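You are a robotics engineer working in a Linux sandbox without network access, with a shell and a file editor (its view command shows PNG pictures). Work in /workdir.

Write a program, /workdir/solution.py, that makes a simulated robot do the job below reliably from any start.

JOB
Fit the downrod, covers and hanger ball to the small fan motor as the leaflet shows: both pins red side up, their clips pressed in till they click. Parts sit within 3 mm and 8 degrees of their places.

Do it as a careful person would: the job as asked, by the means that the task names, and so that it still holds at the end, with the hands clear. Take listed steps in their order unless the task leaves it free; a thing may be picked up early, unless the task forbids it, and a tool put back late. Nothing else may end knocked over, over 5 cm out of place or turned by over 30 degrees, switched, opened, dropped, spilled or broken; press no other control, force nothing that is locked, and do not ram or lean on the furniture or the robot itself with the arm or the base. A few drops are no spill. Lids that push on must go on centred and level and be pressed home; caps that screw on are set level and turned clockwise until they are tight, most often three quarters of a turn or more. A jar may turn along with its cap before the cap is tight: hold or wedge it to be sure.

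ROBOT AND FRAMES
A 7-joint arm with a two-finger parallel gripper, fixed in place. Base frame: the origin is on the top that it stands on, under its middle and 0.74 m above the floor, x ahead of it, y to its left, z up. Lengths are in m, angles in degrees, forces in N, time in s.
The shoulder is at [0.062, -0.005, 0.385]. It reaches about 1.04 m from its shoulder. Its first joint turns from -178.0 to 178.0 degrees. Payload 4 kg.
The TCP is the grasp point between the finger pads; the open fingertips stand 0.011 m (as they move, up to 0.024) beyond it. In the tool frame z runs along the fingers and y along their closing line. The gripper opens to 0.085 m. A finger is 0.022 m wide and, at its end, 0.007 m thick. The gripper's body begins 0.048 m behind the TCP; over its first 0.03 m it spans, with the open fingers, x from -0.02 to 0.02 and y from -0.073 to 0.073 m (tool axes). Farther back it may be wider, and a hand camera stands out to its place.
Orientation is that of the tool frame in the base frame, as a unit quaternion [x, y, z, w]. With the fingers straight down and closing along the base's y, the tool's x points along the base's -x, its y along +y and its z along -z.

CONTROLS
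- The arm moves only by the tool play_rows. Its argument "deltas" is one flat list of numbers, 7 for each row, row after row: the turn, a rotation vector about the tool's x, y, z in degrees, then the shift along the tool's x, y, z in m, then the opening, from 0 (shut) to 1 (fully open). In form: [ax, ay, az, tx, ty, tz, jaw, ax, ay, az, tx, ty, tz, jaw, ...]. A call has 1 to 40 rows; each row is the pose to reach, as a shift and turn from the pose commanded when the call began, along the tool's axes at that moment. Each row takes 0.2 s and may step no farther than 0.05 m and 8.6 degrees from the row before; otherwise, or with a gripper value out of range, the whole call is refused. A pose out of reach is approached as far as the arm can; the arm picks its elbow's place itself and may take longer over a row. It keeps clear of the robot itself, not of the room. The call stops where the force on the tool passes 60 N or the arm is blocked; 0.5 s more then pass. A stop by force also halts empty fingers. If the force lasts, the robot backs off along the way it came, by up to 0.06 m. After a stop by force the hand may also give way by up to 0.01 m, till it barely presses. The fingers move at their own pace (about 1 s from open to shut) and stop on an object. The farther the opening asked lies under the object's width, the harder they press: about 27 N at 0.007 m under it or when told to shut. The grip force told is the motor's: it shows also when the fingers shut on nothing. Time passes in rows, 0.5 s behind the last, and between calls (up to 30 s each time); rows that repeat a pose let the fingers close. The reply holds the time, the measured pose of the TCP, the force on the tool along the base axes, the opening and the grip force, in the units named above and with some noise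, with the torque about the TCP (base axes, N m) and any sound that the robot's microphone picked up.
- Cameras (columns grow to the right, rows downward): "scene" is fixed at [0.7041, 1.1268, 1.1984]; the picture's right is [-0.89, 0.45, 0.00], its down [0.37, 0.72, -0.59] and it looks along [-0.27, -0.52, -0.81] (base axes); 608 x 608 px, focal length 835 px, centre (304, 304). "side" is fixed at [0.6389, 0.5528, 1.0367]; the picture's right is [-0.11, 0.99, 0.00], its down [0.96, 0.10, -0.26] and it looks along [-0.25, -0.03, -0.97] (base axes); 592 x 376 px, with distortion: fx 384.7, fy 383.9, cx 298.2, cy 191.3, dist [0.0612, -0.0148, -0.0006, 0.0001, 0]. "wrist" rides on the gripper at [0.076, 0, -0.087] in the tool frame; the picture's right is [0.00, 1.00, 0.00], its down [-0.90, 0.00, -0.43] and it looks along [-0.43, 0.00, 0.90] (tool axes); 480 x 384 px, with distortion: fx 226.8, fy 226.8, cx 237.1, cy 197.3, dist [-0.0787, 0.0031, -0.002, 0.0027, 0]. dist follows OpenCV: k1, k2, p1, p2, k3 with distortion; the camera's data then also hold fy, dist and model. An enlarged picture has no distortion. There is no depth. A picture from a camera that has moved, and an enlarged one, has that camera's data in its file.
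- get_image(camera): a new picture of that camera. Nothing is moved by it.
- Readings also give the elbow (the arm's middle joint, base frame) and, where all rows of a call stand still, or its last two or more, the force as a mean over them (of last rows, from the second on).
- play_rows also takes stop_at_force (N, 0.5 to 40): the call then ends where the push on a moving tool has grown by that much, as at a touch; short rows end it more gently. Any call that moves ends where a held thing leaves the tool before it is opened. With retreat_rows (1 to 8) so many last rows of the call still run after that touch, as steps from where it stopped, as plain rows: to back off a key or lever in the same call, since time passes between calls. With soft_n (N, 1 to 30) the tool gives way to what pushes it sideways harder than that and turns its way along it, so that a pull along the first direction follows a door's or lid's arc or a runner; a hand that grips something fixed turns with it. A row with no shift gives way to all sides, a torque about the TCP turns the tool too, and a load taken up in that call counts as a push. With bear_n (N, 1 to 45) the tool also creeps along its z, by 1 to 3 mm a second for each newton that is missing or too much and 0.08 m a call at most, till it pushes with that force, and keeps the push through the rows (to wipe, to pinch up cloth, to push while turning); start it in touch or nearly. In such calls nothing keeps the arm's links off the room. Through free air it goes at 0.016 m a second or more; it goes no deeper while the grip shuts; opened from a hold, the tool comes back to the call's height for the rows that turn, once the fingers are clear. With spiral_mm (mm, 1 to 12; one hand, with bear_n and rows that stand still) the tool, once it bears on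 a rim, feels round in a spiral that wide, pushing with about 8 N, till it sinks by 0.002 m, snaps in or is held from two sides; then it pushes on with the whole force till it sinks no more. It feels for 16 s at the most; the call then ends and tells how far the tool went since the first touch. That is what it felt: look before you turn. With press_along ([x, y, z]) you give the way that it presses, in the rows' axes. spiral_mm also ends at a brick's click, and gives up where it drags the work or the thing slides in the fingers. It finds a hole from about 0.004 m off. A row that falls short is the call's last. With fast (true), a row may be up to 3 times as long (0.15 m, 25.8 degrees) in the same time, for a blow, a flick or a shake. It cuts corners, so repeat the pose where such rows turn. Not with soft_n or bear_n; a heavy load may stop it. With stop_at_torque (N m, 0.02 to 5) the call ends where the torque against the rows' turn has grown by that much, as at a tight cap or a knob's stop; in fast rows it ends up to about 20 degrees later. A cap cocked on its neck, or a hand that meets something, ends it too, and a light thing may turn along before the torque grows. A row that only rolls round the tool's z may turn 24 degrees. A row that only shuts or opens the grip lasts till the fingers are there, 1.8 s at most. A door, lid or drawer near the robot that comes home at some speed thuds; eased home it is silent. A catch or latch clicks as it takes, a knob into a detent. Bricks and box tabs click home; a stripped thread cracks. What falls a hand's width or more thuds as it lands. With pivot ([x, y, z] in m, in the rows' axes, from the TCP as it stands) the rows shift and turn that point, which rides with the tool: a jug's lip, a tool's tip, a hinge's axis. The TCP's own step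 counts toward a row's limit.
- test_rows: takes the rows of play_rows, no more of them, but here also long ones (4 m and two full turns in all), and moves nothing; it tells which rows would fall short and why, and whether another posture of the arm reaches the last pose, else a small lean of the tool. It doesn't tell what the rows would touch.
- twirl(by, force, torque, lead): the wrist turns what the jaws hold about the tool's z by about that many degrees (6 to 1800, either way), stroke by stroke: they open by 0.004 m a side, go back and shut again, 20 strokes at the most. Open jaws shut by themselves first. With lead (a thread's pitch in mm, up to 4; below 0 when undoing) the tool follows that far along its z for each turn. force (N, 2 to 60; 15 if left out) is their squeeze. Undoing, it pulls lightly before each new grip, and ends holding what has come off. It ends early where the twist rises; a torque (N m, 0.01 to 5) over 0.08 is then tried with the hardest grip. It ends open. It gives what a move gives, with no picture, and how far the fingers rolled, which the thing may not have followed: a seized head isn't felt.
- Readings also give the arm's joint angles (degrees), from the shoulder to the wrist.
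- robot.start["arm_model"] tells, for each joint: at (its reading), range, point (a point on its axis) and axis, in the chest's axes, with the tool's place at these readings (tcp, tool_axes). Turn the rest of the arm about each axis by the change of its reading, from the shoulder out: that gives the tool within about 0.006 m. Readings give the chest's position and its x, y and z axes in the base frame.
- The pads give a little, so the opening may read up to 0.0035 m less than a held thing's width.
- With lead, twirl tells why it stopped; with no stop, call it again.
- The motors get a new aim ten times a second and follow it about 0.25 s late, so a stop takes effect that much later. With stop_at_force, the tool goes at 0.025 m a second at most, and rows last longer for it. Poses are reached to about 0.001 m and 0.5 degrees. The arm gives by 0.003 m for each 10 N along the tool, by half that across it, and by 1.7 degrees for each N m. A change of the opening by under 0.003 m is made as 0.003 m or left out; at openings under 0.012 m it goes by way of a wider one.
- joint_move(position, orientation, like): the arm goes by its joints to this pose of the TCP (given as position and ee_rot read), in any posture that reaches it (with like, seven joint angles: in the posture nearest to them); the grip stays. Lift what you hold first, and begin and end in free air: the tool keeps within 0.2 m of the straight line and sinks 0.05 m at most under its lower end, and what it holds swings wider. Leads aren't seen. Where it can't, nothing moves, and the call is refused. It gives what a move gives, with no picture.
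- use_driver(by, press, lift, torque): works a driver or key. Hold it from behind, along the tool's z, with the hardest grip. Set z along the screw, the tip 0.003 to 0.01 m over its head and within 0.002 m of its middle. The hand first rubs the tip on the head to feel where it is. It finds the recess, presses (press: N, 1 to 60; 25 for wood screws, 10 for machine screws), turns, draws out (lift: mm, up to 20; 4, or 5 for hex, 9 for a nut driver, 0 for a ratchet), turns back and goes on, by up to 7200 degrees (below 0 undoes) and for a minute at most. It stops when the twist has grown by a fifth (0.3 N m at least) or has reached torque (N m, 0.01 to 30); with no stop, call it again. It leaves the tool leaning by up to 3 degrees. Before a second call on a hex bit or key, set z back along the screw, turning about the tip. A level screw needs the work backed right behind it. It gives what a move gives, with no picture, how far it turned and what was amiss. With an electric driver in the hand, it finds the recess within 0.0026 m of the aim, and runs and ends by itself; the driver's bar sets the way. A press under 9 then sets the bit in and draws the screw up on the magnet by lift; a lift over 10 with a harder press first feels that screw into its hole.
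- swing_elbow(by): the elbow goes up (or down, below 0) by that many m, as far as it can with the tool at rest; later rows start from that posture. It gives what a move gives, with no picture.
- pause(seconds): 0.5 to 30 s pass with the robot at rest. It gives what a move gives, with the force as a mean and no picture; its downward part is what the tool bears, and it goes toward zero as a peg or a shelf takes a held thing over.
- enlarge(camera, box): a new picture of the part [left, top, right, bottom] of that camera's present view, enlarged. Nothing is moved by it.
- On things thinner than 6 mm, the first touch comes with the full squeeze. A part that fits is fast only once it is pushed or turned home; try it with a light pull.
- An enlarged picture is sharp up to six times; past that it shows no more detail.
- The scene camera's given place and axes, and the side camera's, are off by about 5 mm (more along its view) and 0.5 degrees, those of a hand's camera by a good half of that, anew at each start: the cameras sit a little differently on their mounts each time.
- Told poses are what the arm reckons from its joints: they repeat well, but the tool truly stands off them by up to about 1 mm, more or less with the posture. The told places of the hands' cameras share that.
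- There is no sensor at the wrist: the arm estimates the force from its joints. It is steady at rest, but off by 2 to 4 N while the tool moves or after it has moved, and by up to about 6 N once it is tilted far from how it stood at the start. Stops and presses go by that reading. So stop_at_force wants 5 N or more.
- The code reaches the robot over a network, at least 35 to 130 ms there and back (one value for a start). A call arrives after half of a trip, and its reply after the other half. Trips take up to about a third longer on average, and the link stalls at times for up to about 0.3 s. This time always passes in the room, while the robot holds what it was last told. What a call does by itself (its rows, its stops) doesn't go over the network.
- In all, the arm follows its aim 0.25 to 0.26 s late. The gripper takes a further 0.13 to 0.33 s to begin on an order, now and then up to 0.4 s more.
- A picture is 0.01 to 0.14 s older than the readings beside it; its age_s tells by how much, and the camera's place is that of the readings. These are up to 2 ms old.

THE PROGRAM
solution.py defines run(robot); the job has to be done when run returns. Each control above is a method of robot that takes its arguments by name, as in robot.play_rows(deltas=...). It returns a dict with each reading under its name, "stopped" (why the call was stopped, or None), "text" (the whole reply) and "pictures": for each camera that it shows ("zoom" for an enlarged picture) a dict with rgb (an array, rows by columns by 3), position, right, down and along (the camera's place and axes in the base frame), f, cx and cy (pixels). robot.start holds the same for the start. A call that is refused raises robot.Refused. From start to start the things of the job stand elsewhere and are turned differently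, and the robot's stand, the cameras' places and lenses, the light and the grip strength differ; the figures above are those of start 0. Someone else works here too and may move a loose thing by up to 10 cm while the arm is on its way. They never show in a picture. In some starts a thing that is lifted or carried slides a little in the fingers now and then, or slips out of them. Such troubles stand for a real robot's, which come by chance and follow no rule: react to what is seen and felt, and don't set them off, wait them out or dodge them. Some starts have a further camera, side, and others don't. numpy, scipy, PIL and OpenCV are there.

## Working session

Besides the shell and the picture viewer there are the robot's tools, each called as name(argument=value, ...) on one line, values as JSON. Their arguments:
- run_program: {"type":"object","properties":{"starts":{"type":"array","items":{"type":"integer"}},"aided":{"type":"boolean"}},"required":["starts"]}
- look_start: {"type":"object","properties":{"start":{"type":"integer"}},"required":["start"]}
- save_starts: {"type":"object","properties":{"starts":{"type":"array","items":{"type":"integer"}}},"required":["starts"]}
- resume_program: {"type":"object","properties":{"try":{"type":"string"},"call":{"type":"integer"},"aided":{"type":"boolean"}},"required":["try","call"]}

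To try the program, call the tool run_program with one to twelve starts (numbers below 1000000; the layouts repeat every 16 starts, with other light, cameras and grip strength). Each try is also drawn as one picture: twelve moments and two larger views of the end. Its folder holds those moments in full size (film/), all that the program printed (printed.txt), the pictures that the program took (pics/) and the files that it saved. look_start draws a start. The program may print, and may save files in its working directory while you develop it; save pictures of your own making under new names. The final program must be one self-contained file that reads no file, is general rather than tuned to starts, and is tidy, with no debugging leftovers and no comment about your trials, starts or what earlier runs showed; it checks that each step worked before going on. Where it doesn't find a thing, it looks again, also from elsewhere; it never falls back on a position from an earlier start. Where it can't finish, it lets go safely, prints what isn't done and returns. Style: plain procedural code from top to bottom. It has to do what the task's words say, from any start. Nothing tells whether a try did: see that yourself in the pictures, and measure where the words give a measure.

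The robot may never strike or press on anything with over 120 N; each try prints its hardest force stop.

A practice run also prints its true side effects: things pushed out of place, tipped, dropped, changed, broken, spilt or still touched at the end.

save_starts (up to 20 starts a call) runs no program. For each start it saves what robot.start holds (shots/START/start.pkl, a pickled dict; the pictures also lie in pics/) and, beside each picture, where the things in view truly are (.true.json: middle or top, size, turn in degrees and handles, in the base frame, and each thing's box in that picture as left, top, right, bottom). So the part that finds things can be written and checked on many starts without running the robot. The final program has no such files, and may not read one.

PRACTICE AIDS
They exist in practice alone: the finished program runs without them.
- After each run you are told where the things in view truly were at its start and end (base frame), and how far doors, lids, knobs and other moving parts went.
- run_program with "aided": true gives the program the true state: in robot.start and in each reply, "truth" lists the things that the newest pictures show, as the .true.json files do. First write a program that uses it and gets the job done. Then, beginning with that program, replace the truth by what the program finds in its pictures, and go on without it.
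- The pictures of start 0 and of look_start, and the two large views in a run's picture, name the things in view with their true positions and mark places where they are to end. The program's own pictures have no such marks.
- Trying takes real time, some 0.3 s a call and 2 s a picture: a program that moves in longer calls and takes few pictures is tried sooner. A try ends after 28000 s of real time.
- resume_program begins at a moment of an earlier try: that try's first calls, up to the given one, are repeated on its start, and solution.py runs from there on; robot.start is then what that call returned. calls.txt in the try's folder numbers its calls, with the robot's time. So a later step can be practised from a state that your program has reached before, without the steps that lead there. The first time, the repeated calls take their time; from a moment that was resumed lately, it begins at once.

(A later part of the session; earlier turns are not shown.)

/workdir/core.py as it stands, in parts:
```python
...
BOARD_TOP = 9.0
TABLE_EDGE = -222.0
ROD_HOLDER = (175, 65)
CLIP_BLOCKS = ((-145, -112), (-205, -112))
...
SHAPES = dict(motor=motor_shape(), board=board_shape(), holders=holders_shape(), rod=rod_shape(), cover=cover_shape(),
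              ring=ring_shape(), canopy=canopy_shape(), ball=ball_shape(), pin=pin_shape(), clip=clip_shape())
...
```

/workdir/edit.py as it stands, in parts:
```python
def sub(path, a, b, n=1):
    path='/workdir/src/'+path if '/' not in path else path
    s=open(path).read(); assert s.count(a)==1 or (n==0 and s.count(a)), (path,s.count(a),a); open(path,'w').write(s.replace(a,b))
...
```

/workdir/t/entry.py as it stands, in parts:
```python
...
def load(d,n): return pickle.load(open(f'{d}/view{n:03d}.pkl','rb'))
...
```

```bash
cd /workdir && sed -n 1,30p src/b_shapes2.py; cat src/d_arm.py
```

```text
def motor_shape():
    return turned_shape(
        [(0, 9), (90, 9), (105, 30), (105, 52), (98, 66), (80, 76), (50, 81), (28, 82), (28, 84), (16, 84),
         (16, 123), (13.7, 123), (11.2, 120), (11.2, 91), (0, 91)], rims=(8, 10, 11, 12), flanks=(9,), pitch=1.2,
        marks=[both_sides(rectangle(16.5, 26.5, -1.5, 1.5, 84.2, 0.5)), cross_hole(16, 3.35, LOWER_HOLE)])


def board_shape():
    lines = np.vstack([rectangle(-360, 360, -190, 130, z, 7) for z in (0, BOARD_TOP)])
    return block_shape([(-360, 360, -190, 130, -20, BOARD_TOP)], lines, pitch=50)


def holders_shape():
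    """The rod's holder, the ball's peg, the clips' blocks and the two pin rests, in the kit frame."""
    x, y = ROD_HOLDER
    blocks = [(x - a, x + a, y - b, y + b, BOARD_TOP, 33) for a, b in ((19, 7), (17, 12), (12, 17), (7, 19))]
    blocks += [(x - 12, x + 12, y - 12, y + 12, BOARD_TOP, 24) for x, y in CLIP_BLOCKS]
    blocks.append((267, 283, 47, 63, BOARD_TOP, 30))
    for y in (-42, -124):
        blocks += [(159, 171, y - 9, y + 9, BOARD_TOP, 25), (191, 199, y - 4, y + 4, BOARD_TOP, 17)]
    return block_shape(blocks, pitch=20)


def rod_shape():
    line = [stroke([(10.75, y, 24), (10.75, y, 128)], 2.5) for y in (-0.8, 0.8)]
    return turned_shape([(8.4, 0), (10.65, 0), (10.65, ROD_LENGTH - 0.4), (10.4, ROD_LENGTH), (8.4, ROD_LENGTH)],
                        rims=(1, 3, 4), flanks=(1,),
                        marks=[both_sides(np.vstack(line)), cross_hole(10.65, 3.35, 16), cross_hole(10.65, 3.35, 136)])


# ---------------------------------------------------------------- the arm's postures and clearance

def chain(joints):
    """The tool's pose, and each joint's point and axis, at these joint angles."""
    arm, T = rig["arm"], np.eye(4)
    points, axes = [], []
    for point, axis, change in zip(arm["points"], arm["axes"], joints - arm["at"]):
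        points.append(carry(T, point))
        axes.append(T[:3, :3] @ axis)
        step = turn(axis, change)
        step[:3, 3] = point - step[:3, :3] @ point
        T = T @ step
    return T @ arm["tool"], np.array(points), np.array(axes)


def beyond_range(joints, margin):
    low, high = rig["arm"]["range"].T
    return joints - np.clip(joints, low + margin, high - margin)


def settle(goal, joints, limits=1.0):
    """Joint angles near the given ones that reach the goal, elbow up and off the joints' ends; None if there are none."""
    for _ in range(40):
        T, points, axes = chain(joints)
        miss = np.r_[T[:3, 3] - goal[:3, 3], 5 * turn_vector(T @ inverse(goal))]
        over = beyond_range(joints, np.array([25, 3, 25, 6, 25, 10, 25]))
        J = np.vstack([np.radians(np.cross(axes, T[:3, 3] - points)).T, 5 * axes.T,
                       0.02 * np.eye(7)[2], 0.1 * limits * np.diag(over != 0), 0.03 * np.eye(7)])
        step = np.linalg.lstsq(J, -np.r_[miss, 0.02 * joints[2], 0.1 * limits * over, np.zeros(7)], rcond=None)[0]
        joints = joints + step * min(1.0, 20 / (np.abs(step).max() + 1e-9))
        if np.abs(step).max() < 0.3:
            break
    return joints if np.linalg.norm(miss) < 4 and not (limits and beyond_range(joints, 2.5).any()) else None


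def stretch(T):
    """How far the wrist is from the shoulder with the tool at T."""
    return float(np.linalg.norm(carry(T, rig["arm"]["wrist"]) - rig["arm"]["points"][1]))


def in_reach(T, spare=6.0):
    return 0.37 * rig["arm"]["span"] < stretch(T) < rig["arm"]["span"] - spare


def postures(goal, near):
    """The postures that reach the goal, the easiest first."""
    if not in_reach(goal, 2.0):
        return []
    outward = heading(carry(goal, rig["arm"]["wrist"]) - rig["arm"]["points"][0])
    plain = settle(goal, np.array([outward, 40, 0, 80, 5, 50, wrapped(heading(goal[:3, 0]) - outward)]), limits=0)
    if plain is None:
        return []
    found = []
    for seed in (wrapped(plain), wrapped(plain * [1, 1, 1, 1, 1, -1, 1] + [0, 0, 0, 0, 180, 0, 180])):
        others = [seed - 360 * np.sign(seed[k]) * np.eye(7)[k] for k in (4, 6) if abs(seed[k]) > 150]
        found += [q for q in (settle(goal, s) for s in [seed] + others) if q is not None and arm_clearance(q) > 0]
    return sorted(found, key=lambda q: 2 * abs(q[2]) + 0.4 * abs(q[4]) + 0.6 * np.abs(q - near).max())


def kit():
    return things["board"]["T"]


def room_clearance(points):
    """How far points of the kit frame are from the leaflet, the wiring boxes beside the board and the wall."""
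    x, y, z = points.T
    leaflet = np.max([np.abs(x) - 265, z - 270, 0.87 * (140 - y) + 0.5 * z], axis=0)
    return np.min([leaflet, np.max([405 - x, 40 - y, z - 45], axis=0), 470 - y], axis=0)


def clearance(points, without=()):
    """The least distance from these points to what stands on the table."""
    if "motor" not in things:
        return float(points[:, 2].min() - 240)
    least = min(room_clearance(carry(inverse(kit()), points)).min(), STAND["distance"](points).min())
    if "table" not in without:
        least = min(least, points[:, 2].min())
    for name, thing in things.items():
        if name not in without and not thing["held"] and not thing.get("lost"):
            middle, radius = thing["shape"]["bound"]
            near = points[np.linalg.norm(points - carry(thing["T"], middle), axis=1) < radius + max(least, 0)]
            if len(near):
                least = min(least, thing["shape"]["distance"](carry(inverse(thing["T"]), near)).min())
    return float(least)


def links(joints, count):
    """Points along the middle of the upper arm, the forearm and the wrist."""
    T, points, _ = chain(joints)
    corners = [points[1], points[3], points[5], carry(T, [0, 0, -180])]
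    return np.vstack([np.linspace(a, b, count) for a, b in zip(corners, corners[1:])])


def arm_clearance(joints):
    return clearance(links(joints, 6)) - 50


def hand_points(width):
    """Points all over the hand and what it holds, in the tool frame."""
    load = [carry(t["T"], t["shape"]["skin"]) for t in things.values() if t["held"]]
    return np.vstack([hand_shape(width)["skin"]] + load)


# ---------------------------------------------------------------- moving

def take_reading(reply):
    """Notes a reply. The readings differ a little from the wrist camera's data, by which the tool's pose is counted."""
    T = shift(1000 * np.asarray(reply["position"]))
    T[:3, :3] = Rotation.from_quat(reply["ee_rot"]).as_matrix()
    rig.update(reading=T, tool=shift(rig.get("offset", 0 * Z)) @ T, width=1000 * reply["width"],
               joints=np.array(reply["joint angles"], float), force=np.array(reply["force"], float), still=False)
    rig["heard"] = rig.get("heard", "") + str(reply.get("heard") or "")
    return reply


def set_up(robot):
    start, model = robot.start, robot.start["arm_model"]
    things.clear()
    rig.clear()
    take_reading(start)
    chest = shift(1000 * np.asarray(start["chest position"]))
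    chest[:3, :3] = np.transpose(start["chest axes"])
    tool = shift(1000 * np.asarray(model["tcp"]))
    tool[:3, :3] = Rotation.from_matrix(np.transpose(model["tool_axes"])).as_matrix()
    tool = chest @ tool
    points = carry(chest, 1000 * np.asarray(model["point"]))
    rig["arm"] = dict(points=points, axes=unit(np.asarray(model["axis"]) @ chest[:3, :3].T), tool=tool,
                      at=np.array(model["at"]), range=np.array(model["range"], float), wrist=carry(inverse(tool), points[5]),
                      span=np.linalg.norm(points[3] - points[1]) + np.linalg.norm(points[5] - points[3]))
    rig["arm"]["range"][1, 0] = -6.0   # farther back the upper arm comes near the pole
    rig.update(robot=robot, aim=tool.copy(), opening=FULL_OPENING, drift=np.eye(4), still=True, barred=[], missed=[],
               cameras=start["pictures"], mount=inverse(tool) @ camera_pose(start["pictures"]["wrist"]),
               lens=dict(wrist=estimate(np.eye(4), [3, 3, 4, 0.3, 0.3, 0.3]),
                         scene=estimate(np.eye(4), [5, 5, 10, 0.5, 0.5, 0.5])))


def held():
    return next((name for name, thing in things.items() if thing["held"]), None)


def check_grip(reply):
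    """Notices when the held part is no longer between the fingers."""
    name = held()
    if name and ("left the tool" in str(reply["stopped"]) or rig["width"] < max(0.5, things[name]["gripped"] - 4)):
        things[name].update(T=rig["tool"] @ things[name]["T"], held=False, lost=True)
        raise Trouble(f"the {name} slipped out of the fingers")


def steps_through(poses, pace):
    """Steps of pace mm that lead from the first pose straight through the others."""
    steps = []
    for last, goal in zip(poses, poses[1:]):
        distance, angle = apart(last, goal)
        count = int(max(distance / pace, angle / min(7.0, 2 * pace))) + 1
        steps += [part_way(last, goal, k / count) for k in range(1, count + 1)]
    return steps


def rows_of(poses):
    offsets = [inverse(rig["aim"]) @ T for T in poses]
    return [float(v) for D in offsets for v in (*turn_vector(D), *D[:3, 3] / 1000, rig["opening"] / FULL_OPENING)]


def glide(*goals, pace=25.0, dwell=0, **how):
    """Moves in straight lines through the goals. Returns why the move stopped early, or None."""
    steps = steps_through([rig["aim"], *goals], pace) + [goals[-1]] * dwell
    for first in range(0, len(steps), 40):
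        poses = steps[first:first + 40]
        reply = take_reading(rig["robot"].play_rows(deltas=rows_of(poses), **how))
        distance, angle = apart(rig["reading"], poses[-1])
        stopped = reply["stopped"] or ("it fell short" if distance > 20 or angle > 6 else None)
        rig["aim"] = (rig["reading"] if stopped else poses[-1]).copy()
        check_grip(reply)
        if stopped:
            return stopped
    return None


def set_jaws(opening):
    """Orders an opening for the empty hand and waits for the fingers."""
    before, rig["opening"] = rig["width"], opening
    if abs(before - opening) > 1:
        glide(rig["aim"])
    for _ in range(3):
        if opening > before + 2 and abs(rig["width"] - opening) > 1.5:
            glide(rig["aim"], dwell=2)


def raised(T, height):
    """T lifted by so much, and drawn in or pushed out as far as the arm's reach asks."""
    T = shift(0, 0, height) @ T
    outward = unit((carry(T, rig["arm"]["wrist"]) - rig["arm"]["points"][1]) * [1, 1, 0])
    for _ in range(20 if height else 0):
        if not in_reach(T):
            T = shift(outward * (5 if stretch(T) < 0.6 * rig["arm"]["span"] else -5)) @ T
    return T


def joint_path(first, last, step):
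    return np.linspace(first, last, int(np.abs(last - first).max() / step) + 4)


def swing_is_clear(first, last, points, wide=False):
    """Whether turning all joints evenly from one posture to the other keeps clear and near the straight line.

    A wide berth is kept all the way; a narrow one may shrink towards the ends."""
    path = joint_path(first, last, 3)
    poses = [chain(q)[0] for q in path]
    track = np.array([T[:3, 3] for T in poses])
    line = np.linspace(track[0], track[-1], 20)
    if np.linalg.norm(track[:, None] - line, axis=2).min(axis=1).max() > 170:
        return False
    if track[:, 2].min() < min(track[0, 2], track[-1, 2]) - 40:
        return False
    if np.ptp(track[:, :2], axis=0).max() > 80 and min(carry(T, points)[:, 2].min() for T in poses) < OVER_LOOSE_PARTS:
        return False
    arm_room, length = min(0.0, arm_clearance(first) - 1), sum(sum(apart(A, B)) for A, B in zip(poses, poses[1:]))
    for T, q in zip(poses, path):
        from_ends = min(sum(apart(T, end)) for end in (poses[0], poses[-1]))
        berth = min(48, 8 + length / 4) if wide else min(18, 8 + from_ends / 5)
        if clearance(carry(T, points)) < berth or arm_clearance(q) < arm_room:
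            return False
    return True


def climb(T, joints, level, points):
    """Poses from T up to this level, the hand getting more upright if it has to, and the last posture; None if barred."""
    height = level - T[2, 3]
    if height <= 0:
        return [T], joints
    room, erect = min(3.0, clearance(carry(T, points)) - 0.5), turn_vector(aligning(T[:3, 2], -Z))
    for share in (0, 0.4, 0.8):
        poses = [T, raised(T, min(40.0, 0.4 * height)), raised(turned_about(T, T[:3, 3], turn(erect, share)), height)]
        end = settle_near(poses[-1], joints)
        if end is not None and not beyond_range(end, 2).any() and all(
                clearance(carry(step, points)) > room for step in steps_through(poses, 15)):
            return poses, end
    return None


def routes(goal):
    """Ways to the goal: the poses to rise through, the postures to swing through and the poses to come down through."""
    points, ends, climbs = hand_points(rig["width"]), postures(goal, rig["joints"]), {}
    choices = product(range(len(ends)), (1, 2, 3), (True, False))
    for rank, hops, wide in sorted(choices, key=lambda choice: np.dot(choice, [1.5, 1, -1.2])):
        for level in (0, *range(130, 431, 30)):
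            for T, joints in (rig["aim"], rig["joints"]), (goal, ends[rank]):
                if (level, *joints) not in climbs:
                    climbs[level, *joints] = climb(T, joints, level, points)
            up, down = climbs[level, *rig["joints"]], climbs[level, *ends[rank]]
            stops = np.linspace(up[1], down[1], hops + 1) if up and down else []
            if len(stops) and all(swing_is_clear(p, q, points, wide) for p, q in zip(stops, stops[1:])):
                yield up[0][1:], [(chain(q)[0], q) for q in stops[1:-1]] + [(down[0][-1], down[1])], down[0][-2::-1]
                break


def settle_near(goal, joints):
    """The posture in which a short straight move from these joint angles ends."""
    for _ in range(14):
        T, points, axes = chain(joints)
        miss, over = np.r_[T[:3, 3] - goal[:3, 3], 5 * turn_vector(T @ inverse(goal))], beyond_range(joints, 4)
        J = np.vstack([np.radians(np.cross(axes, T[:3, 3] - points)).T, 5 * axes.T, np.diag(over != 0), 0.3 * np.eye(7)])
        step = np.linalg.lstsq(J, -np.r_[miss, over, np.zeros(7)], rcond=None)[0]
        joints = joints + step * min(1.0, 12 / (np.abs(step).max() + 1e-9))
    return joints if np.linalg.norm(miss) < 5 else None


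def way_is_clear(poses, rooms):
    """Whether the arm can go straight from where it is through the poses, the hand keeping so much room on the way to each."""
    points, joints = hand_points(rig["width"]), rig["joints"]
    arm_room = min(5.0, arm_clearance(joints) - 1)
    for last, goal, room in zip([rig["aim"], *poses], poses, rooms):
        for T in steps_through([last, goal], 15):
            joints = settle_near(T, joints) if in_reach(T, 3) and clearance(carry(T, points)) > room else None
            if joints is None or beyond_range(joints, 3).any() or arm_clearance(joints) < arm_room:
                return False
    return not beyond_range(joints, 20)[::2].any()


def swing(T, joints):
    """Turns the joints to this pose and posture; if that is refused, goes by rows or in halves. Returns whether the arm could."""
    robot = rig["robot"]
    try:
        reply = take_reading(robot.joint_move(position=(T[:3, 3] / 1000).tolist(), like=joints.tolist(),
                                              orientation=Rotation.from_matrix(T[:3, :3]).as_quat().tolist()))
        rig["aim"] = (T if apart(rig["reading"], T)[0] < 5 else rig["reading"]).copy()
        check_grip(reply)
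        stopped = reply["stopped"]
    except robot.Refused:
        poses = [chain(q)[0] for q in joint_path(rig["joints"], joints, 12)[1:-1]] + [T]
        if "fall short" in robot.test_rows(deltas=rows_of(poses))["text"]:
            half, before = (joints - rig["joints"]) / 2, rig["joints"]
            if np.abs(half).max() < 30 or not swing(chain(before + half)[0], before + half):
                return False
            return np.abs(before + half - rig["joints"]).max() < 25 and swing(T, joints)
        stopped = glide(*poses)
    rig["drift"] = np.eye(4)
    if stopped:
        raise Trouble("the arm was stopped on its way")
    return True


def stand_tall():
    """Lifts the hand high and turns it upright. Returns whether that changed anything."""
    points = hand_points(rig["width"])
    up = climb(rig["aim"], rig["joints"], 350, points)
    if up is None:
        return False
    top = up[0][-1]
    upright = raised(turned_about(top, top[:3, 3], aligning(top[:3, 2], -Z)), 20)
    if sum(apart(upright, rig["aim"])) < 30 or any(clearance(carry(T, points)) < 15 for T in steps_through([top, upright], 15)):
        return False
    glide(*up[0][1:], upright)
    return True


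def low_way(goal, floor, room):
    """Poses that lead up, across and down to the goal, over this height and this far from things; None if there are none."""
    points, ends = hand_points(rig["width"]), (rig["aim"], goal)
    heights = [carry(T, points)[:, 2].min() for T in ends]
    for more in (0, 25, 60, 110):
        first, last = (raised(T, max(floor, *heights) + more - height) for T, height in zip(ends, heights))
        step = shift(last[:3, 3] - first[:3, 3])
        for between in first, inverse(step) @ last, step @ first:
            if way_is_clear([first, between, last, goal], [3, room, room, 3]):
                return first, between, last, goal
    return None


def travel(goal):
    """Goes to the goal over everything that stands on the table; where there is no way, from higher up."""
    for _ in range(8):
        start = rig["aim"]
        for up, hops, down in routes(goal):
            if up:
                glide(*up)
            if swing_is_clear(rig["joints"], hops[0][1], hand_points(rig["width"])) and all(swing(*hop) for hop in hops):
                if down:
                    glide(*down)
                if apart(goal, rig["reading"])[0] < 6:
                    return
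            if rig["aim"] is not start:
                break
        else:
            if not stand_tall():
                break
    rig["barred"].append(goal)
    raise Trouble("the arm found no clear way")


def travel_low(goal, floor, room, **how):
    """Goes to the goal by a short and low way if there is one, so that what is held can't fall far."""
    poses, rig["drift"] = low_way(goal, floor, room), np.eye(4)
    if poses is None or glide(*poses, **how):
        travel(goal)


# ---------------------------------------------------------------- taking pictures

def come_to_rest():
    if not rig["still"]:
        check_grip(take_reading(rig["robot"].pause(seconds=0.6)))
        rig["still"] = True


def snapshot(camera):
    come_to_rest()
    return make_view(rig["robot"].get_image(camera=camera)["pictures"][camera], camera)


def enlargement(camera, box):
    come_to_rest()
    return rig["robot"].enlarge(camera=camera, box=[int(v) for v in np.round(box)])["pictures"]["zoom"]


def close_up(camera, point, size):
    """An enlarged view that takes in about size mm around a point."""
    come_to_rest()
    whole = rig["cameras"][camera]
    told = rig["tool"] @ rig["mount"] if camera == "wrist" else camera_pose(whole)
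    local = carry(inverse(told @ rig["lens"][camera]["T"]), point)
    flat = np.clip(local[:2] / max(local[2], 1.0), -1.3, 1.3)
    bend = whole["dist"][0] if whole.get("dist") is not None else 0.0
    frame = np.array(whole["rgb"].shape[1::-1], float)
    half = frame / 2 * np.clip(size * whole["f"] / max(local[2], 1.0) / frame[1], 1 / 6, 0.9)
    middle = np.clip(whole["f"] * flat * (1 + bend * flat @ flat) + [whole["cx"], whole["cy"]], half, frame - half)
    view = make_view(enlargement(camera, np.r_[middle - half, middle + half]), camera)
    if camera == "wrist":
        rig.update(tool=view["tool"].copy(), offset=(view["tool"] - rig["reading"])[:3, 3])
    return view


def mosaic():
    """One sharp view of all that the wrist camera sees beyond the fingers, put together from four enlargements."""
    frame = np.tile(rig["cameras"]["wrist"]["rgb"].shape[1::-1], 2)
    pictures = [enlargement("wrist", frame * [u, v, u + 0.37, v + 0.37]) for u in (0.15, 0.48) for v in (0, 0.33)]
    f = pictures[0]["f"]
    starts = np.array([(-p["cx"] * f / p["f"], -p["cy"] * f / p["f"]) for p in pictures])
    ends = starts + [frame[:2] * f / p["f"] for p in pictures]
    corner = np.sort(starts, axis=0)[1]
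    size = tuple((np.sort(ends, axis=0)[-2] - corner).astype(int).tolist())
    total, weights = 0.0, 0.0
    for picture, start in zip(pictures, starts):
        k, rgb = f / picture["f"], np.ascontiguousarray(picture["rgb"])
        into = np.c_[k * np.eye(2), start - corner + (k - 1) / 2]
        ramps = [np.minimum(np.arange(n), np.arange(n)[::-1]).clip(0, 25) ** 2 + 1.0 for n in rgb.shape[:2]]
        weight = cv2.warpAffine(np.outer(*ramps).astype(np.float32), into, size)[..., None] + 1e-6
        total = total + weight * cv2.warpAffine(rgb, into, size, borderMode=cv2.BORDER_REPLICATE)
        weights = weights + weight
    return make_view(dict(pictures[0], rgb=total / weights + 0.5, cx=-corner[0], cy=-corner[1]), "wrist")


def looking_at(point, azimuth, lean, distance):
    """The tool's pose that puts the point in the middle of the wrist picture."""
    return shift(point) @ hand_turn(azimuth, lean) @ shift(-carry(rig["mount"], [0, 0, distance]))


def can_stand(T, room, width=None, without=()):
    points = carry(T, hand_points(rig["width"] if width is None else width))
    return in_reach(T) and clearance(points, without) > room and bool(postures(T, rig["joints"]))


def look_from(point, azimuth, lean, distance):
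    """Brings the wrist camera to look at the point, as nearly from the given side as the arm and the room allow."""
    options = [(abs(a) / 3 + abs(b) + c / 3, a, b, c) for a in range(-180, 180, 15)
               for b in range(-50, 41, 10) for c in (0, 30, 70, 120, 180) if abs(lean + b) <= 56]
    poses = (looking_at(point, azimuth + a, lean + b, distance + c) for _, a, b, c in sorted(options))
    for T in islice((T for T in poses if can_stand(T, 22)), 0, 60, 20):
        with suppress(Trouble):
            return travel(T)
    raise Trouble("the camera can't be brought there")
```

```bash
cd /workdir && sed -n 165,259p src/g_find.py; cat t/stress.py; cat t/full.py; cat stress.json
```

```text
def sweep(view, part, fallen):
    """Scans all of the board and the table round it that the view shows. Returns poses, the likeliest first."""
    found = []
    for poses in attitudes(part, fallen):
        pitch = np.clip(2600 / carry(poses[0], SHAPES[part]["skin"])[:, 2].max(), 25, 130)
        spots = carry(kit(), [(x + pitch / 2, y + pitch / 2, BOARD_TOP) for x in np.arange(-450, 450, pitch)
                              for y in np.arange(-225, 165, pitch)])
        found += scan(view, part, spots[in_picture(view, project(view, spots), -pitch / 3)], poses, 0.6 * pitch)
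    return best_first(found, 0.25)


def tilts_at(name, T, fallen):
    """How a part that is seen at about T may be tilted: over the board's edge or, after a fall, propped on something."""
    middle, radius = carry(T, SHAPES[kind(name)]["bound"][0]), SHAPES[kind(name)]["bound"][1]
    edge = np.abs(carry(inverse(kit()), middle)[:2] - SHAPES["board"]["bound"][0][:2]) - [360, 160]
    astride = abs(edge.max()) < radius
    propped = fallen and kind(name) != "clip" and clearance(middle[None], [name, "board", "table"]) < 0.9 * radius
    if kind(name) == "pin":
        return [turn(np.cross(Z, T[:3, 0]), tilt) for tilt in (-6, -12, 9, 17, 24) if astride or propped]
    over_edge = [turn(kit()[:3, 1 - np.argmax(edge)], tilt) for tilt in (12, -12) if astride]
    return over_edge + [turn(turn(Z, a)[:3, 0], tilt) for a in range(0, 360, 45) for tilt in (15, 30) if propped]


def variants(name, T, eye, fallen):
    """Guesses at a part that is seen at about T: turned about its axis, tilted, on the board or on the table."""
    part, shape, tilts = kind(name), SHAPES[kind(name)], tilts_at(name, T, fallen)
    middle, level, guesses = carry(T, shape["bound"][0]), np.eye(4), []
    spins = [turn(X, roll) for roll in (0, 90, 180, 270)] if part == "pin" else [
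        turn(Z, spin) for spin in (range(0, 180, 15) if part in ("rod", "ball") else (0,))]
    lies = [(level, False)] + [(tilt, False) for tilt in tilts] + ([(level, True)] if tilts else [])
    for (tilt, on_table), spin in product(lies, spins):
        pose = turned_about(T @ spin, middle, tilt)
        for _ in range(4):
            gap = carry(pose, shape["skin"])[:, 2].min() if on_table else floor_distance(part, pose)
            pose = shift((middle - eye) * gap / (eye[2] - middle[2])) @ pose
        guesses.append(doubt_resting(dict(T=pose, shape=shape, held=False), [3, 3, 2, *[5 if tilts else 2] * 2, 8]))
    return guesses


def recognise(name, T, fallen=None):
    """Looks closely for a part at T or, if told whether it may have fallen, in any pose there. Returns whether it is found."""
    part, shape = kind(name), SHAPES[kind(name)]
    middle = carry(T, shape["bound"][0])
    views = both_cameras(middle, frame_size(shape) + 15)
    guesses = [doubt_resting(dict(T=T, shape=shape, held=False), [3, 3, 2, 2, 2, 8])]
    if fallen is not None:
        poses = [pose for poses in attitudes(part, fallen) for pose in poses]
        rough = best_first(scan(views[0], part, [[*middle[:2], BOARD_TOP]], poses, 20), 0.15)[:4]
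        guesses = [guess for pose in rough for guess in variants(name, pose, eye_pose(views[0])[:3, 3], fallen)]
    if not guesses:
        return False
    quality, likeness, body = likeliest(views, name, guesses, resting=fallen is not None)
    if part == "pin":   # the gleam along its shank passes for an edge
        nudged = [turned_about(body["T"], body["T"][:3, 3], turn(Z, yaw)) for yaw in np.linspace(-7, 7, 5)]
        guesses = [doubt_resting(dict(body, T=T), [2, 2, 2, 3, 3, 4]) for T in nudged]
        quality, likeness, body = likeliest(views, name, guesses, resting=True)
    alike = max(quality * likeness, quality - 0.3) > (0.78 if part == "clip" else 0.6)
    in_view = sum(len(outline(view, body, bystanders(name))[0]) for view in views) > 0.5 * len(shape["lines"])
    if found := alike and in_view and is_vacant(name, body["T"]):
        things[name] = dict(body, quality=quality)
    return found


def look_for(name, view, poses, fallen):
    """Looks at the part's holder and then at the first few different places of these poses. Returns whether it is found."""
    if any(recognise(name, T) for T in holder_poses(name)):
        return True
    tried = []
    for T in poses():
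        middle = carry(T, SHAPES[kind(name)]["bound"][0])
        new = len(tried) < 4 and all(np.linalg.norm(middle - other) > 20 for other in tried)
        if new and is_vacant(name, T) and len(in_sight(view, middle[None], bystanders(name))):
            tried.append(middle)
            if recognise(name, T, fallen):
                return True
    return False


def search(names, near=()):
    """Looks down on the table from one place after another, first over the given points, till the parts are found."""
    missing, fallen = list(names), len(near) > 0
    lookouts = [carry(inverse(kit()), point)[:2] for point in near]
    for x, y in lookouts + [(230, -50), (-230, -50), (0, -130), (330, -150), (-330, -150), (150, 60), (-150, 60)]:
        with suppress(Trouble):
            over(x, y)
            view = mosaic()
            swept = cache(lambda part: sweep(view, part, fallen))
            missing = [name for name in missing if not look_for(name, view, lambda: swept(kind(name)), fallen)]
        if not missing:
            return
    raise Impasse("not found: " + ", ".join(missing))


import os, json
_start = int(os.getcwd().split('start')[-1]); _todo = json.load(open('/workdir/stress.json')).get(str(_start), {})
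log('STRESS', _todo)
def true_clips():
    seen = set()
    for cam in ('wrist', 'scene'):
        for t in rig['robot'].get_image(camera=cam).get('truth', []):
            c = carry(inverse(kit()), 1000 * np.array(t['centre']))
            if any(k in t['name'] for k in ('clip', 'pin')) and np.hypot(*c[:2]) < 60 and tuple(c) not in seen:
                seen.add(tuple(c)); log('TRUE', t['name'], c, 'yaw %.1f' % wrapped(t['yaw'] - heading(kit()[:3, 0])), 'tilt', t.get('tilt'))
_press_down = press_down
def press_down(name, line, down, length):
    if held() and _todo.pop('weak ' + name, None): log('INJECT weak'); length = misfit(name)[0] - 2.5
    return _press_down(name, line, down, length)
for _n_ in _todo.get('skip', []): SEATS.pop(_n_)
_let_go = let_go
def let_go(name):
    hurt = False
    if 'clicked' in things[name] and 'yaw ' + name in _todo:
        log('INJECT yaw'); hurt = True
        glide(turned_about(rig['aim'], pose_of(name)[:3, 3], turn(Z, _todo.pop('yaw ' + name))), pace=1, stop_at_force=6)
    if is_entered(name) and 'roll ' + name in _todo:
        log('INJECT roll'); hurt = True
        push(name, 4, 10); roll_by(name, _todo.pop('roll ' + name)); push(name, 0.5, 6)
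    _let_go(name)
    if hurt: things[name]['T'] = seat_of(name)
    if kind(name) in ('pin', 'clip') and is_entered(name): true_clips()
_travel = travel
def travel(goal):
    name = held()
    if name and 'drop ' + name in _todo:
        up = _todo.pop('drop ' + name); log('INJECT drop')
        glide(raised(rig['aim'], up))
        rig['robot'].play_rows(deltas=[0, 0, 0, 0, 0, 0, min(1, (rig['width'] + 14) / 85)])
        glide(rig['aim'], dwell=4)
    return _travel(goal)
_wrap('press_from_above', lambda *a: true_clips())
_run = run
def run(robot):
    try: _run(Traced(robot))
    except Exception:
        log(traceback.format_exc()); print(traceback.format_exc()[-400:])
    log('END real', int(time.time() - _t0))
_run = run
def run(robot):
    try: _run(Traced(robot))
    except Exception:
        log(traceback.format_exc()); print(traceback.format_exc()[-400:])
    log('END real', int(time.time() - _t0))
{}
```

```bash
cd /workdir && cat > e1.py <<'EOF'
from edit import *
sub('a_head.py', 'TABLE_EDGE = -222.0\n', 'BOARD_HALF = np.array([360, 160])\n')
sub('g_find.py', '- [360, 160]', '- BOARD_HALF')
EOF
python3 e1.py && ./build.sh t/full.py && awk 'length>130' core.py | wc -l && python3 -c "
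import core; print(core.SHAPES['board']['bound'])" && cat t/mock.py | head -80; ls shots | head -40
```

```text
0
(array([  0. , -30. ,  -5.5]), np.float64(394.22106742283574))
# kinematic dry run of the whole job on true layouts: perfect vision, joint_move always follows `like`
import sys,time,core
from dev import *
class Mock:
    class Refused(Exception): pass
    def reply(s,T,q,w=None):
        s.T,s.q=T,q
        return {'position':T[:3,3]/1000,'ee_rot':Rotation.from_matrix(T[:3,:3]).as_quat(),'width':s.w/1000,'joint angles':q,'force':[0,0,0],'stopped':None,'heard':'snap'}
    def joint_move(s,position,like,orientation):
        T=shift(np.array(position)*1000); T[:3,:3]=Rotation.from_quat(orientation).as_matrix(); q=np.array(like)
        P=[chain(x)[0] for x in np.linspace(s.q,q,12)]
        s.notes.append((max(p[2,3] for p in P),max(p[2,2] for p in P),np.abs(q-s.q).max(),held(),np.round(q).astype(int)))
        return s.reply(T,q)
    def play_rows(s,deltas,**k):
        T0,q=s.T,s.q
        for r in np.reshape(deltas,(-1,7)):
            T=T0@shift(r[3:6]*1000)@turn(r[:3]); q2=settle_near(T,q)
            if q2 is None or beyond_range(q2,-0.5).any(): s.bad.append((s.step,None if q2 is None else np.round(q2).astype(int)))
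            q=q if q2 is None else q2
            if s.step in SEATS:
                w1=max(r[6]*85,s.hold)
                c=min(hand_room(T,w,[s.step]) for w in np.linspace(s.w,w1,1 if abs(w1-s.w)<1 else 8))
                if c<s.least.get(s.step,(9,))[0]: s.least[s.step]=(round(c,1),sys._getframe(2).f_code.co_name,sys._getframe(3).f_code.co_name)
        s.w=max(r[6]*85,s.hold)
        return s.reply(T,q)
    def pause(s,seconds): return s.reply(s.T,s.q)
core.observe=lambda *a,**k: 0.9
core.both_cameras=lambda *a: [None,None]
core.likeliest=lambda v,n,g,**k:(0,0,g[0])
core.best_fit=lambda *a,**k:(0.9,[])
core.recognise=lambda *a,**k: True
_share=core.share_in_sight
core.share_in_sight=lambda v,n: 1.0 if v is None else _share(v,n)
_st=core.stations_of
def st(name):
    r=_st(name)
    if 'clip' in name and r[0][2]!=44: print('   ',name,'station',r[0],core.shows_clip(name,[s for s in r if s[0]<0]),'cam',np.round(carry(inverse(kit()),camera_pose(rig['cameras']['scene'])[:3,3])))
    if name=='ball': print('    ball stations',len(r))
    return r
core.stations_of=st
_pt=core.plan_taking
def pt_(name,goals,*a):
    r=_pt(name,goals,*a)
    if r and (r[2] is not None or r[1]['short']): print('   ',name,'relay' if r[2] is not None else 'short',pt(inverse(kit())@r[2]) if r[2] is not None else '',('makeshift' if r[0]['makeshift'] else ''),'w %.0f'%r[0]['width'],pt(r[0]['T']))
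    return r
core.plan_taking=pt_
_pick=core.pick
def pick(name,way):
    m=rig['robot']; m.hold=0; m.next=way['width']; return _pick(name,way)
core.pick=pick
_sj=core.set_jaws
def sj(o):
    m=rig['robot']
    if sys._getframe(1).f_code.co_name=='_pick' or sys._getframe(1).f_code.co_name=='pick': m.hold=m.next
    _sj(o)
core.set_jaws=sj
import os
def click_home(name):
    push(name,0 if not os.environ.get('WEAK') else 1.5,5)
    if not os.environ.get('WEAK'): things[name]['clicked']=True
    if os.environ.get('ROLL'): rig['roll_next']=True
_ic=core.inspect_clip
def ic(name):
    _ic(name)
    if rig.pop('roll_next',0):
        pin=SEATS[name][0]; R=seat_of(pin)@turn(X,float(os.environ['ROLL']))@inverse(seat_of(pin))
        for n in (pin,name): things[n]['T']=R@things[n]['T']
core.inspect_clip=ic
_br=core.best_reach
def br(name,ways):
    w=_br(name,ways); print('   ',name,'reach',pt(w['T']),'cost %.0f'%w['cost']); return w
core.best_reach=br
_pd=core.press_down
def pd(name,line,down,length):
    glide(shift(line+1.5*down-rig['tool'][:3,3])@rig['aim']); things[name]['clicked']=True; return True
core.sees_standing=lambda n,v: True
core.press_down=pd
core.click_home=click_home
_tl=core.low_way
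def tl(g,floor,room):
0
1
10
1000
1001
1002
1003
11
12
13
14
15
16
17
18
19
2
20
21
3
37
4
5
5004
5005
53
6
7
70006
70007
8
9
```

```bash
cd /workdir && (timeout 280 python3 -m t.mock 3 7 > m1.txt 2>&1 & timeout 280 python3 -m t.mock 10 13 > m2.txt 2>&1; wait); cut -c1-220 m1.txt m2.txt; cat t/trace.py; cat t/lowroll2.py
```

```text
layout 3
    low rod [301, 301, 301, 301] [175.  65. 203.] [ -0.  -0. 302.] turn 25 cpu 0
    lower pin relay [  95.83 -141.39   16.51] [-5.  -6.6 -0. ] makeshift w 11 [  5.5  -12.93  25.36] [-90.  25. 180.]
    edge lower pin [  63. -199.] [ 114. -125.]
    low lower pin [86, 86, 87, 87] [ 133. -137.   77.] [  97. -154.   87.] turn 7 cpu 0
    edge lower pin [  80. -140.] [  80. -140.]
    low lower pin [158, 158, 157, 125] [ 114. -143.   82.] [ 95.  -0. 125.] turn 8 cpu 1
    low lower clip [250, 250, 249, 189] [-145.  -94.  107.] [-52.  23. 190.] turn 1 cpu 2
    edge cover [ 280. -158.] [275. -98.]
    low cover [355, 355, 355, 355] [269. -95. 143.] [ -0.   7. 355.] turn 63 cpu 1
    edge ring [-105. -194.] [-110. -134.]
    low ring [295, 295, 286, 286] [-113. -135.   77.] [ -2.   6. 287.] turn 23 cpu 0
    low canopy [325, 325, 325, 325] [-199.  -47.  116.] [-16.  59. 325.] turn 145 cpu 1
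    ball stations 5
    low ball [320, 320, 320, 320] [275.  55. 108.] [-45.  -0. 320.] turn 30 cpu 1
    low upper pin [308, 308, 307, 247] [312.  -6.  84.] [ 85.  -0. 248.] turn 11 cpu 2
    low upper clip [317, 317, 317, 317] [-205. -111.  115.] [-52.   5. 317.] turn 1 cpu 0
   least {'lower pin': (0.4, 'push', 'push_through'), 'lower clip': (-0.6, 'set_jaws', 'sj'), 'ring': (0.6, 'push', 'slide_home'), 'upper pin': (0.4, 'push', 'push_through')}
   bad [] cpu 132
layout 7
    low rod [301, 301, 301, 301] [175.  65. 203.] [  0.   0. 302.] turn 25 cpu 0
    lower pin relay [  64.35 -142.76   16.51] [-170.    -6.6    0. ]  w 12 [ 0.98 -0.   21.27] [180.  12. 180.]
    low lower pin [107, 107, 107, 82] [134.   8.  82.] [  66. -143.   83.] turn 26 cpu 0
    edge lower pin [  80. -140.] [184. -80.]
    low lower pin [158, 158, 157, 125] [150. -86.  82.] [ 95.   0. 125.] turn 170 cpu 1
    low lower clip [212, 212, 212, 187] [-145.  -91.  105.] [-52.  25. 187.] turn 1 cpu 1
    edge cover [ 331. -188.] [254. -96.]
    low cover [361, 361, 355, 355] [ 248. -100.  141.] [ -6.   4. 355.] turn 10 cpu 1
    edge ring [ -99. -199.] [-130. -114.]
    low ring [294, 294, 286, 286] [-133. -114.   76.] [ -5.   3. 287.] turn 33 cpu 0
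    low canopy [325, 325, 325, 325] [-226. -128.  116.] [  0.  61. 325.] turn 140 cpu 1
    ball stations 5
    low ball [319, 319, 319, 319] [273.  56. 108.] [-48.   0. 320.] turn 30 cpu 1
    low upper pin [313, 313, 312, 252] [ 196. -108.   88.] [ 86.   0. 252.] turn 122 cpu 3
    low upper clip [317, 317, 317, 317] [-205. -111.  115.] [-52.   5. 317.] turn 1 cpu 0
   least {'lower pin': (0.4, 'push', 'push_through'), 'lower clip': (-0.4, 'set_jaws', 'sj'), 'ring': (0.6, 'push', 'slide_home'), 'upper pin': (0.4, 'push', 'push_through')}
   bad [] cpu 122
layout 10
    low rod [301, 301, 301, 301] [175.  65. 203.] [ -0.  -0. 302.] turn 25 cpu 0
    lower pin short   w 12 [18.61  0.   18.61] [  0.  18. 180.]
    edge lower pin [ 124. -194.] [193. -96.]
    low lower pin [160, 156, 156, 125] [ 172. -119.   80.] [ 93.  -0. 126.] turn 131 cpu 1
    low lower clip [253, 253, 252, 192] [-145.  -93.  110.] [-52.  24. 193.] turn 1 cpu 2
    edge cover [ 297. -156.] [ 272. -102.]
    low cover [355, 355, 355, 355] [ 265. -100.  143.] [ -7.   2. 355.] turn 4 cpu 1
    edge ring [-158. -179.] [-143. -121.]
    low ring None [-148. -119.   77.] [ -6.   2. 287.] turn 8 cpu 0
    low canopy [325, 325, 325, 325] [-174.   35.  116.] [  0.  61. 325.] turn 90 cpu 1
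    ball stations 5
    low ball [319, 319, 319, 319] [271.  55. 108.] [-41. -24. 320.] turn 30 cpu 1
    edge upper pin [ -66. -141.] [-148. -103.]
    low upper pin None [-174.  -90.   82.] [ 90.  -0. 246.] turn 155 cpu 5
    low upper clip [317, 317, 317, 317] [-205. -111.  115.] [-52.   5. 317.] turn 1 cpu 0
   least {'lower pin': (0.4, 'push', 'push_through'), 'lower clip': (0.4, 'set_jaws', 'sj'), 'ring': (0.6, 'push', 'slide_home'), 'upper pin': (0.4, 'push', 'push_through')}
   bad [] cpu 125
layout 13
    low rod [301, 301, 301, 301] [175.  65. 203.] [ -0.  -0. 302.] turn 25 cpu 0
    edge lower pin [  32. -163.] [  57. -145.]
    low lower pin [156, 157, 157, 123] [  54. -180.   80.] [ 95.  -0. 124.] turn 94 cpu 2
    low lower clip [212, 212, 212, 187] [-145.  -91.  105.] [-52.  25. 187.] turn 1 cpu 1
    low cover [355, 355, 355, 355] [265. -69. 143.] [ -6.   4. 355.] turn 10 cpu 1
    edge ring [ -80. -158.] [ -92. -131.]
    low ring [286, 286, 286, 286] [ -98. -129.   77.] [ -5.   3. 287.] turn 5 cpu 0
    low canopy [325, 325, 325, 325] [-136.   22.  116.] [-16.  59. 325.] turn 122 cpu 1
    ball stations 5
    low ball [319, 319, 319, 319] [273.  56. 108.] [-48.  -0. 320.] turn 30 cpu 1
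    low upper pin [307, 307, 306, 246] [206.  29.  82.] [ 90.  -0. 246.] turn 56 cpu 2
    low upper clip [317, 317, 317, 317] [-205. -111.  115.] [-52.   5. 317.] turn 1 cpu 0
   least {'lower pin': (0.4, 'push', 'push_through'), 'lower clip': (-0.4, 'set_jaws', 'sj'), 'ring': (0.6, 'push', 'slide_home'), 'upper pin': (0.4, 'push', 'push_through')}
   bad [] cpu 110


# ======== development tracing
import pickle, time, traceback
np.set_printoptions(precision=1, suppress=True, linewidth=200)
_log = [None]; _n = [0]; _t0 = time.time()
def log(*a):
    if _log[0] is None: _log[0] = open('log.txt', 'a', buffering=1)
    print(*a, file=_log[0])
def pose_text(T):
    return '%s %s' % (np.round(T[:3, 3], 1), np.round(Rotation.from_matrix(T[:3, :3]).as_euler('ZYX', degrees=True), 1))
def in_kit(T):
    return inverse(kit()) @ T if 'motor' in things else T
class Traced:
    def __init__(s, robot): s.r = robot; s.start = robot.start; s.Refused = robot.Refused; s.n = 0
    def __getattr__(s, name):
        def call(**k):
            extra = {a: b for a, b in k.items() if a not in ('deltas', 'position', 'orientation', 'like')}
            try: r = getattr(s.r, name)(**k)
            except s.Refused as e:
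                log('  REFUSED', name, e, np.round(k.get('like', 0))); raise
            s.n += 1
            if 'position' in r:
                T = shift(1000 * np.array(r['position'])); T[:3, :3] = Rotation.from_quat(r['ee_rot']).as_matrix()
                known = ('stopped', 'text', 't', 'position', 'ee_rot', 'force', 'wrist_torque', 'width', 'grasp_force', 'joint angles', 'elbow', "joints allow a turn about the tool's z of", 'chest position', 'chest axes', 'truth', 'pictures')
                log(' #%d' % s.n, name[:5], extra or '', 't', r['t'], pose_text(in_kit(T)), 'F', in_kit(np.eye(4))[:3, :3] @ r['force'], 'w', round(r['width'] * 1000, 1), ('STOP ' + r['stopped'][11:50]) if r['stopped'] else '', {a: b for a, b in r.items() if a not in known and a != 'mean force' and not a.startswith('stopped')} or '', np.round(r['joint angles']).astype(int) if name == 'joint_move' else '')
            else: log(' #%d' % s.n, name, k.get('camera', r['text'][:200]))
            if 'truth' in r: rig['truth'] = r['truth']
            return r
        return call
_make_view = make_view
def make_view(picture, camera):
    v = _make_view(picture, camera); _n[0] += 1; v['id'] = _n[0]
    with open('view%03d.pkl' % _n[0], 'wb') as f:
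        pickle.dump(dict(picture={k: (cv2.imencode('.png', np.asarray(x).astype(np.uint8))[1] if k == 'rgb' else x) for k, x in picture.items()}, camera=camera, joints=rig['joints'], arm=rig['arm'], tool=rig['tool'], width=rig['width'], mount=rig['mount'], drift=rig['drift'], call=getattr(rig['robot'], 'n', 0),
                         lens={k: l['T'] for k, l in rig['lens'].items()}, things={k: (t['T'], t['held']) for k, t in things.items()}, truth=rig.get('truth')), f)
    log('   view', _n[0], camera)
    return v

def checkpoint(label):
    n = rig['robot'].n
    state = dict(rig={k: v for k, v in rig.items() if k != 'robot' and not isinstance(k, tuple)}, things={k: {a: b for a, b in t.items() if a != 'shape'} for k, t in things.items()}, n=n, view=_n[0])
    pickle.dump(state, open('state%03d.pkl' % n, 'wb')); log('==== checkpoint', label, 'call', n)
def restore(robot, run, n):
    state = pickle.load(open('/workdir/runs/%s/state%03d.pkl' % (run, n), 'rb'))
    rig.clear(); things.clear(); rig.update(state['rig'], robot=Traced(robot)); rig['robot'].n = state['n']; _n[0] = state['view']
    for k, t in state['things'].items(): things[k] = dict(t, shape=SHAPES[k.split()[-1]])
    log('restored', run, n, 'off by', np.array(robot.start['position']) * 1000 - rig['tool'][:3, 3] if 'position' in robot.start else '')

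def _wrap(name, after):
    f = globals()[name]
    def g(*a, **k):
        t = time.process_time(); before = {n: th['T'] for n, th in things.items()}
        r = f(*a, **k)
        try: after(r, before, time.process_time() - t, *a, **k)
        except Exception as e: log('trace hook failed', name, repr(e))
        return r
    globals()[name] = g
_last = {}
_wrap('fit', lambda r, b, t, *a, **k: _last.update(found=r.round(2).tolist()))
def _obs(r, before, t, views, free, fixed=()):
    log('OBSERVE', 'ok' if r > SEEN else 'BAD', free, list(fixed), '%.2f' % r, _last['found'][:2], 'drift', pose_text(rig['drift']))
    for n in free:
        m = ''
        if n in SEATS and SEATS[n][0] in things and misfit(n)[1] < 40: m = 'misfit %s' % np.round(misfit(n), 1)
        log('     ', n, 'change', pose_text(inverse(before[n]) @ things[n]['T']), 'now', pose_text(in_kit(pose_of(n))), m)
_wrap('observe', _obs)
def _lik(r, before, t, views, name, guesses, resting=False):
    log('LIKELIEST', name, 'of', len(guesses), 'q %.2f colour %.2f' % r[:2], pose_text(inverse(things[name]['T']) @ r[2]['T'] if r[2]['held'] else in_kit(r[2]['T'])), 'cpu %.0f' % t)
_wrap('likeliest', _lik)
_wrap('recognise', lambda r, b, t, name, T, fallen=None: log('RECOGNISE', name, r, fallen, pose_text(in_kit(T)), 'cpu %.0f' % t))
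_wrap('finds_it_slid', lambda r, b, t, name, g: log('SLID?', name, r))
_wrap('stations_of', lambda r, b, t, name: log('STATIONS', name, np.round(r[:2]).tolist()) if 'clip' in name else None)
_wrap('shows_clip', lambda r, b, t, name, s: log('shows', s[0], r))
def _plan(r, before, t, name, goals, *a, **k):
    log('PLAN', name, 'cpu %.0f' % t, None if r is None else (pose_text(r[0]['T']), 'w %.0f cost %.0f' % (r[0]['width'], r[0]['cost']), 'place ' + pose_text(in_kit(r[2])) if r[2] is not None else 'direct short %.0f roll %.0f' % (r[1]['short'], r[1]['roll'])))
_wrap('plan_taking', _plan)
_wrap('calibrate', lambda *a: log('CALIBRATE', _last['found'], pose_text(rig['lens']['wrist']['T'])))
_wrap('calibrate_scene_camera', lambda *a: log('SCENE', _last['found'], pose_text(rig['lens']['scene']['T'])))
_wrap('survey', lambda *a: checkpoint('survey'))
def _done(r, b, t, name):
    log('DONE', name, np.round(misfit(name), 1), pose_text(in_kit(pose_of(name)))); rig['done'] = rig.get('done', []) + [name]; checkpoint(name)
_wrap('fit_part', _done)
def _announce(name):
    f = globals()[name]
    def g(*a, **k):
        log('>>', name, *[x for x in a if isinstance(x, (str, float, int))]); return f(*a, **k)
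    globals()[name] = g
for _f in ('pick', 'lift', 'lay_down', 'bring_in', 'slide_home', 'push_through', 'click_home', 'let_go', 'recover', 'put_aside', 'inspect_pin', 'find_hole', 'press_down', 'roll_upright', 'stand_tall', 'search', 'press_from_above', 'square_up', 'right_pin', 'inspect_clip', 'show_pin'): _announce(_f)
def _trouble(self, *a): log('TROUBLE', *a); Exception.__init__(self, *a)
Trouble.__init__ = _trouble
_wrap('low_way', lambda r, b, t, g, *a: log('LOW', held(), r and [int(T[2, 3]) for T in r], 'cpu %.0f' % t))
# changes of the lower pin's true tilt after its clip is done
import pickle,sys,glob,re,numpy as np
for b in sys.argv[1:]:
  for d in sorted(glob.glob(f'runs/{b}_start*')):
    phase={}; cur=''; on=False
    for l in open(d+'/log.txt'):
        if l.startswith('DONE lower clip'): on=True
        if l.startswith('>>'): cur=l[3:].strip()[:22]
        m=re.match(r'\s+view (\d+) wrist',l)
        if m and on: phase[int(m[1])]=cur
    last=None; out=[]; cov=''
    for n in sorted(phase):
        try: dd=pickle.load(open(f'{d}/view{n:03d}.pkl','rb'))
        except: continue
        tr=dd['truth'] or []
        for t in tr:
            if t['name']=='cross pin' and abs(t['centre'][2]-.107)<.003:
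                if last is None or abs(t['tilt']-last)>=2: out.append('[%s]%d'%(phase[n] if last is not None else '',t['tilt'])); last=t['tilt']
        if phase[n]=='let_go cover' and not cov:
            c=[t['centre'] for t in tr if 'cover' in t['name']]; p=[t['centre'] for t in tr if t['name']=='cross pin' and abs(t['centre'][2]-.107)<.003]
            if c and p: cov=str(np.round(1000*(np.array(c[0])-p[0])[:2]@dd['things']['board'][0][:2,:2],1))
    if cov: print(d[5:].replace('_start',' '),'cover off',cov,*out)
```

```bash
cd /workdir && cp -r src src_041 && python3 -m t.lowroll2 040 && grep -h "checkpoint lower clip" runs/040_start295/log.txt runs/040_start279/log.txt && cat resume.txt; ls t/; python3 - <<'EOF'
import pickle,glob
d=pickle.load(open(sorted(glob.glob('/workdir/runs/040_start295/view1[0-9][0-9].pkl'))[0],'rb'))
for t in d['truth']:
    if 'pin' in t['name'] or 'clip' in t['name'] or 'rod' in t['name']: print(t)
EOF
```

```text
040 253 cover off [-0.7  0.7] []0
040 260 cover off [0. 0.] []1 [slide_home cover]5 [push_through upper pin]3 [press_down upper clip ]1
040 261 cover off [ 0.7 -0.7] []1
040 267 cover off [0. 0.] []1
040 277 cover off [0. 0.] []1
040 279 cover off [0. 0.] []0 [let_go cover]2 [slide_home ball]4 [push_through upper pin]6 [push_through upper pin]8 [press_down upper clip ]4 [inspect_clip upper cli]9
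040 284 cover off [0. 0.] []0 [push_through upper pin]2 [push_through upper pin]5 [push_through upper pin]7 [press_down upper clip ]3 [inspect_clip upper cli]1
040 293 cover off [ 0.7 -0.7] []0
040 294 cover off [0. 0.] []0 [push_through upper pin]2 [let_go upper pin]0
040 295 cover off [-1. -0.] []0 [slide_home ball]3 [let_go ball]12 [push_through upper pin]14 [push_through upper pin]16 [let_go upper pin]19 [press_down upper clip ]24 [press_down upper clip ]30
040 296 cover off [0.7 0.7] []1
==== checkpoint lower clip call 297
==== checkpoint lower clip call 302
023_start175 300
b1.py
c1.py
c2.py
c6.py
cal1.py
cal2.py
cams.py
cap.py
carry.py
catch2.py
catches.py
clip1.py
clipsum.py
col1.py
col2.py
collect.py
collect2.py
collect3.py
crop.py
cwander.py
cx.py
cyaw.py
cyaw2.py
dbg.py
dbg1.py
dbg2.py
dbg3.py
dbg4.py
dbg5.py
duck.py
endst.py
entry.py
expin.py
fit1.py
fit2.py
fit3.py
fit4.py
full.py
hold.py
insp.py
j1.py
j2.py
j3.py
jm.py
kit1.py
knock.py
lean1.py
lens.pkl
lowroll.py
lowroll2.py
lowsign.py
mech.py
mock.py
moved.py
o1.py
o2.py
o3.py
off.py
offs.py
p10.py
p11.py
p12.py
p13.py
p3.py
p5.py
p6.py
p7.py
p8.py
p9.py
pinst.py
plan1.py
plan2.py
press.py
press2.py
press3.py
q1.py
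q2.py
r1.py
r2.py
rec2.py
rec3.py
reco.py
red1.py
red2.py
resume.py
rt.py
scan1.py
selfgrip.py
seq.py
servo.py
show.py
sign.py
slide.py
slips.py
smoke.py
spin.py
spun.py
sq1.py
stick.py
stress.py
sw1.py
sw2.py
sw3.py
sw4.py
sw5.py
tips.py
tpin.py
tr1.py
tr2.py
tr296.py
tr3.py
trace.py
up.py
upin.py
v212.py
v222.py
wedge.py
when.py
yaw1.py
yaws.py
{'name': 'short downrod', 'centre': [0.282, 0.44, 0.167], 'size': [0.021, 0.021, 0.152], 'yaw': 90.0, 'tilt': 0, 'foot_top_z': [0.091, 0.243]}
{'name': 'cross pin', 'centre': [0.282, 0.44, 0.107], 'size': [0.054, 0.012, 0.014], 'yaw': 90.0, 'tilt': 0, 'foot_top_z': [0.1, 0.114]}
{'name': 'cross pin', 'centre': [0.369, 0.649, 0.014], 'size': [0.054, 0.012, 0.014], 'yaw': -32.0, 'tilt': 6, 'foot_top_z': [0.005, 0.024]}
{'name': 'spring clip', 'centre': [0.394, 0.235, 0.034], 'size': [0.001, 0.014, 0.041], 'yaw': 90.0, 'tilt': 2, 'foot_top_z': [0.014, 0.055]}
{'name': 'spring clip', 'centre': [0.28, 0.389, 0.16], 'size': [0.001, 0.014, 0.041], 'yaw': 91.0, 'tilt': 0, 'foot_top_z': [0.139, 0.181]}
{'name': 'downrod leaflet', 'centre': [0.006, 0.464, 0.133], 'size': [0.42, 0.193, 0.265], 'yaw': 85.0, 'tilt': 0, 'foot_top_z': [0.0, 0.265]}
```

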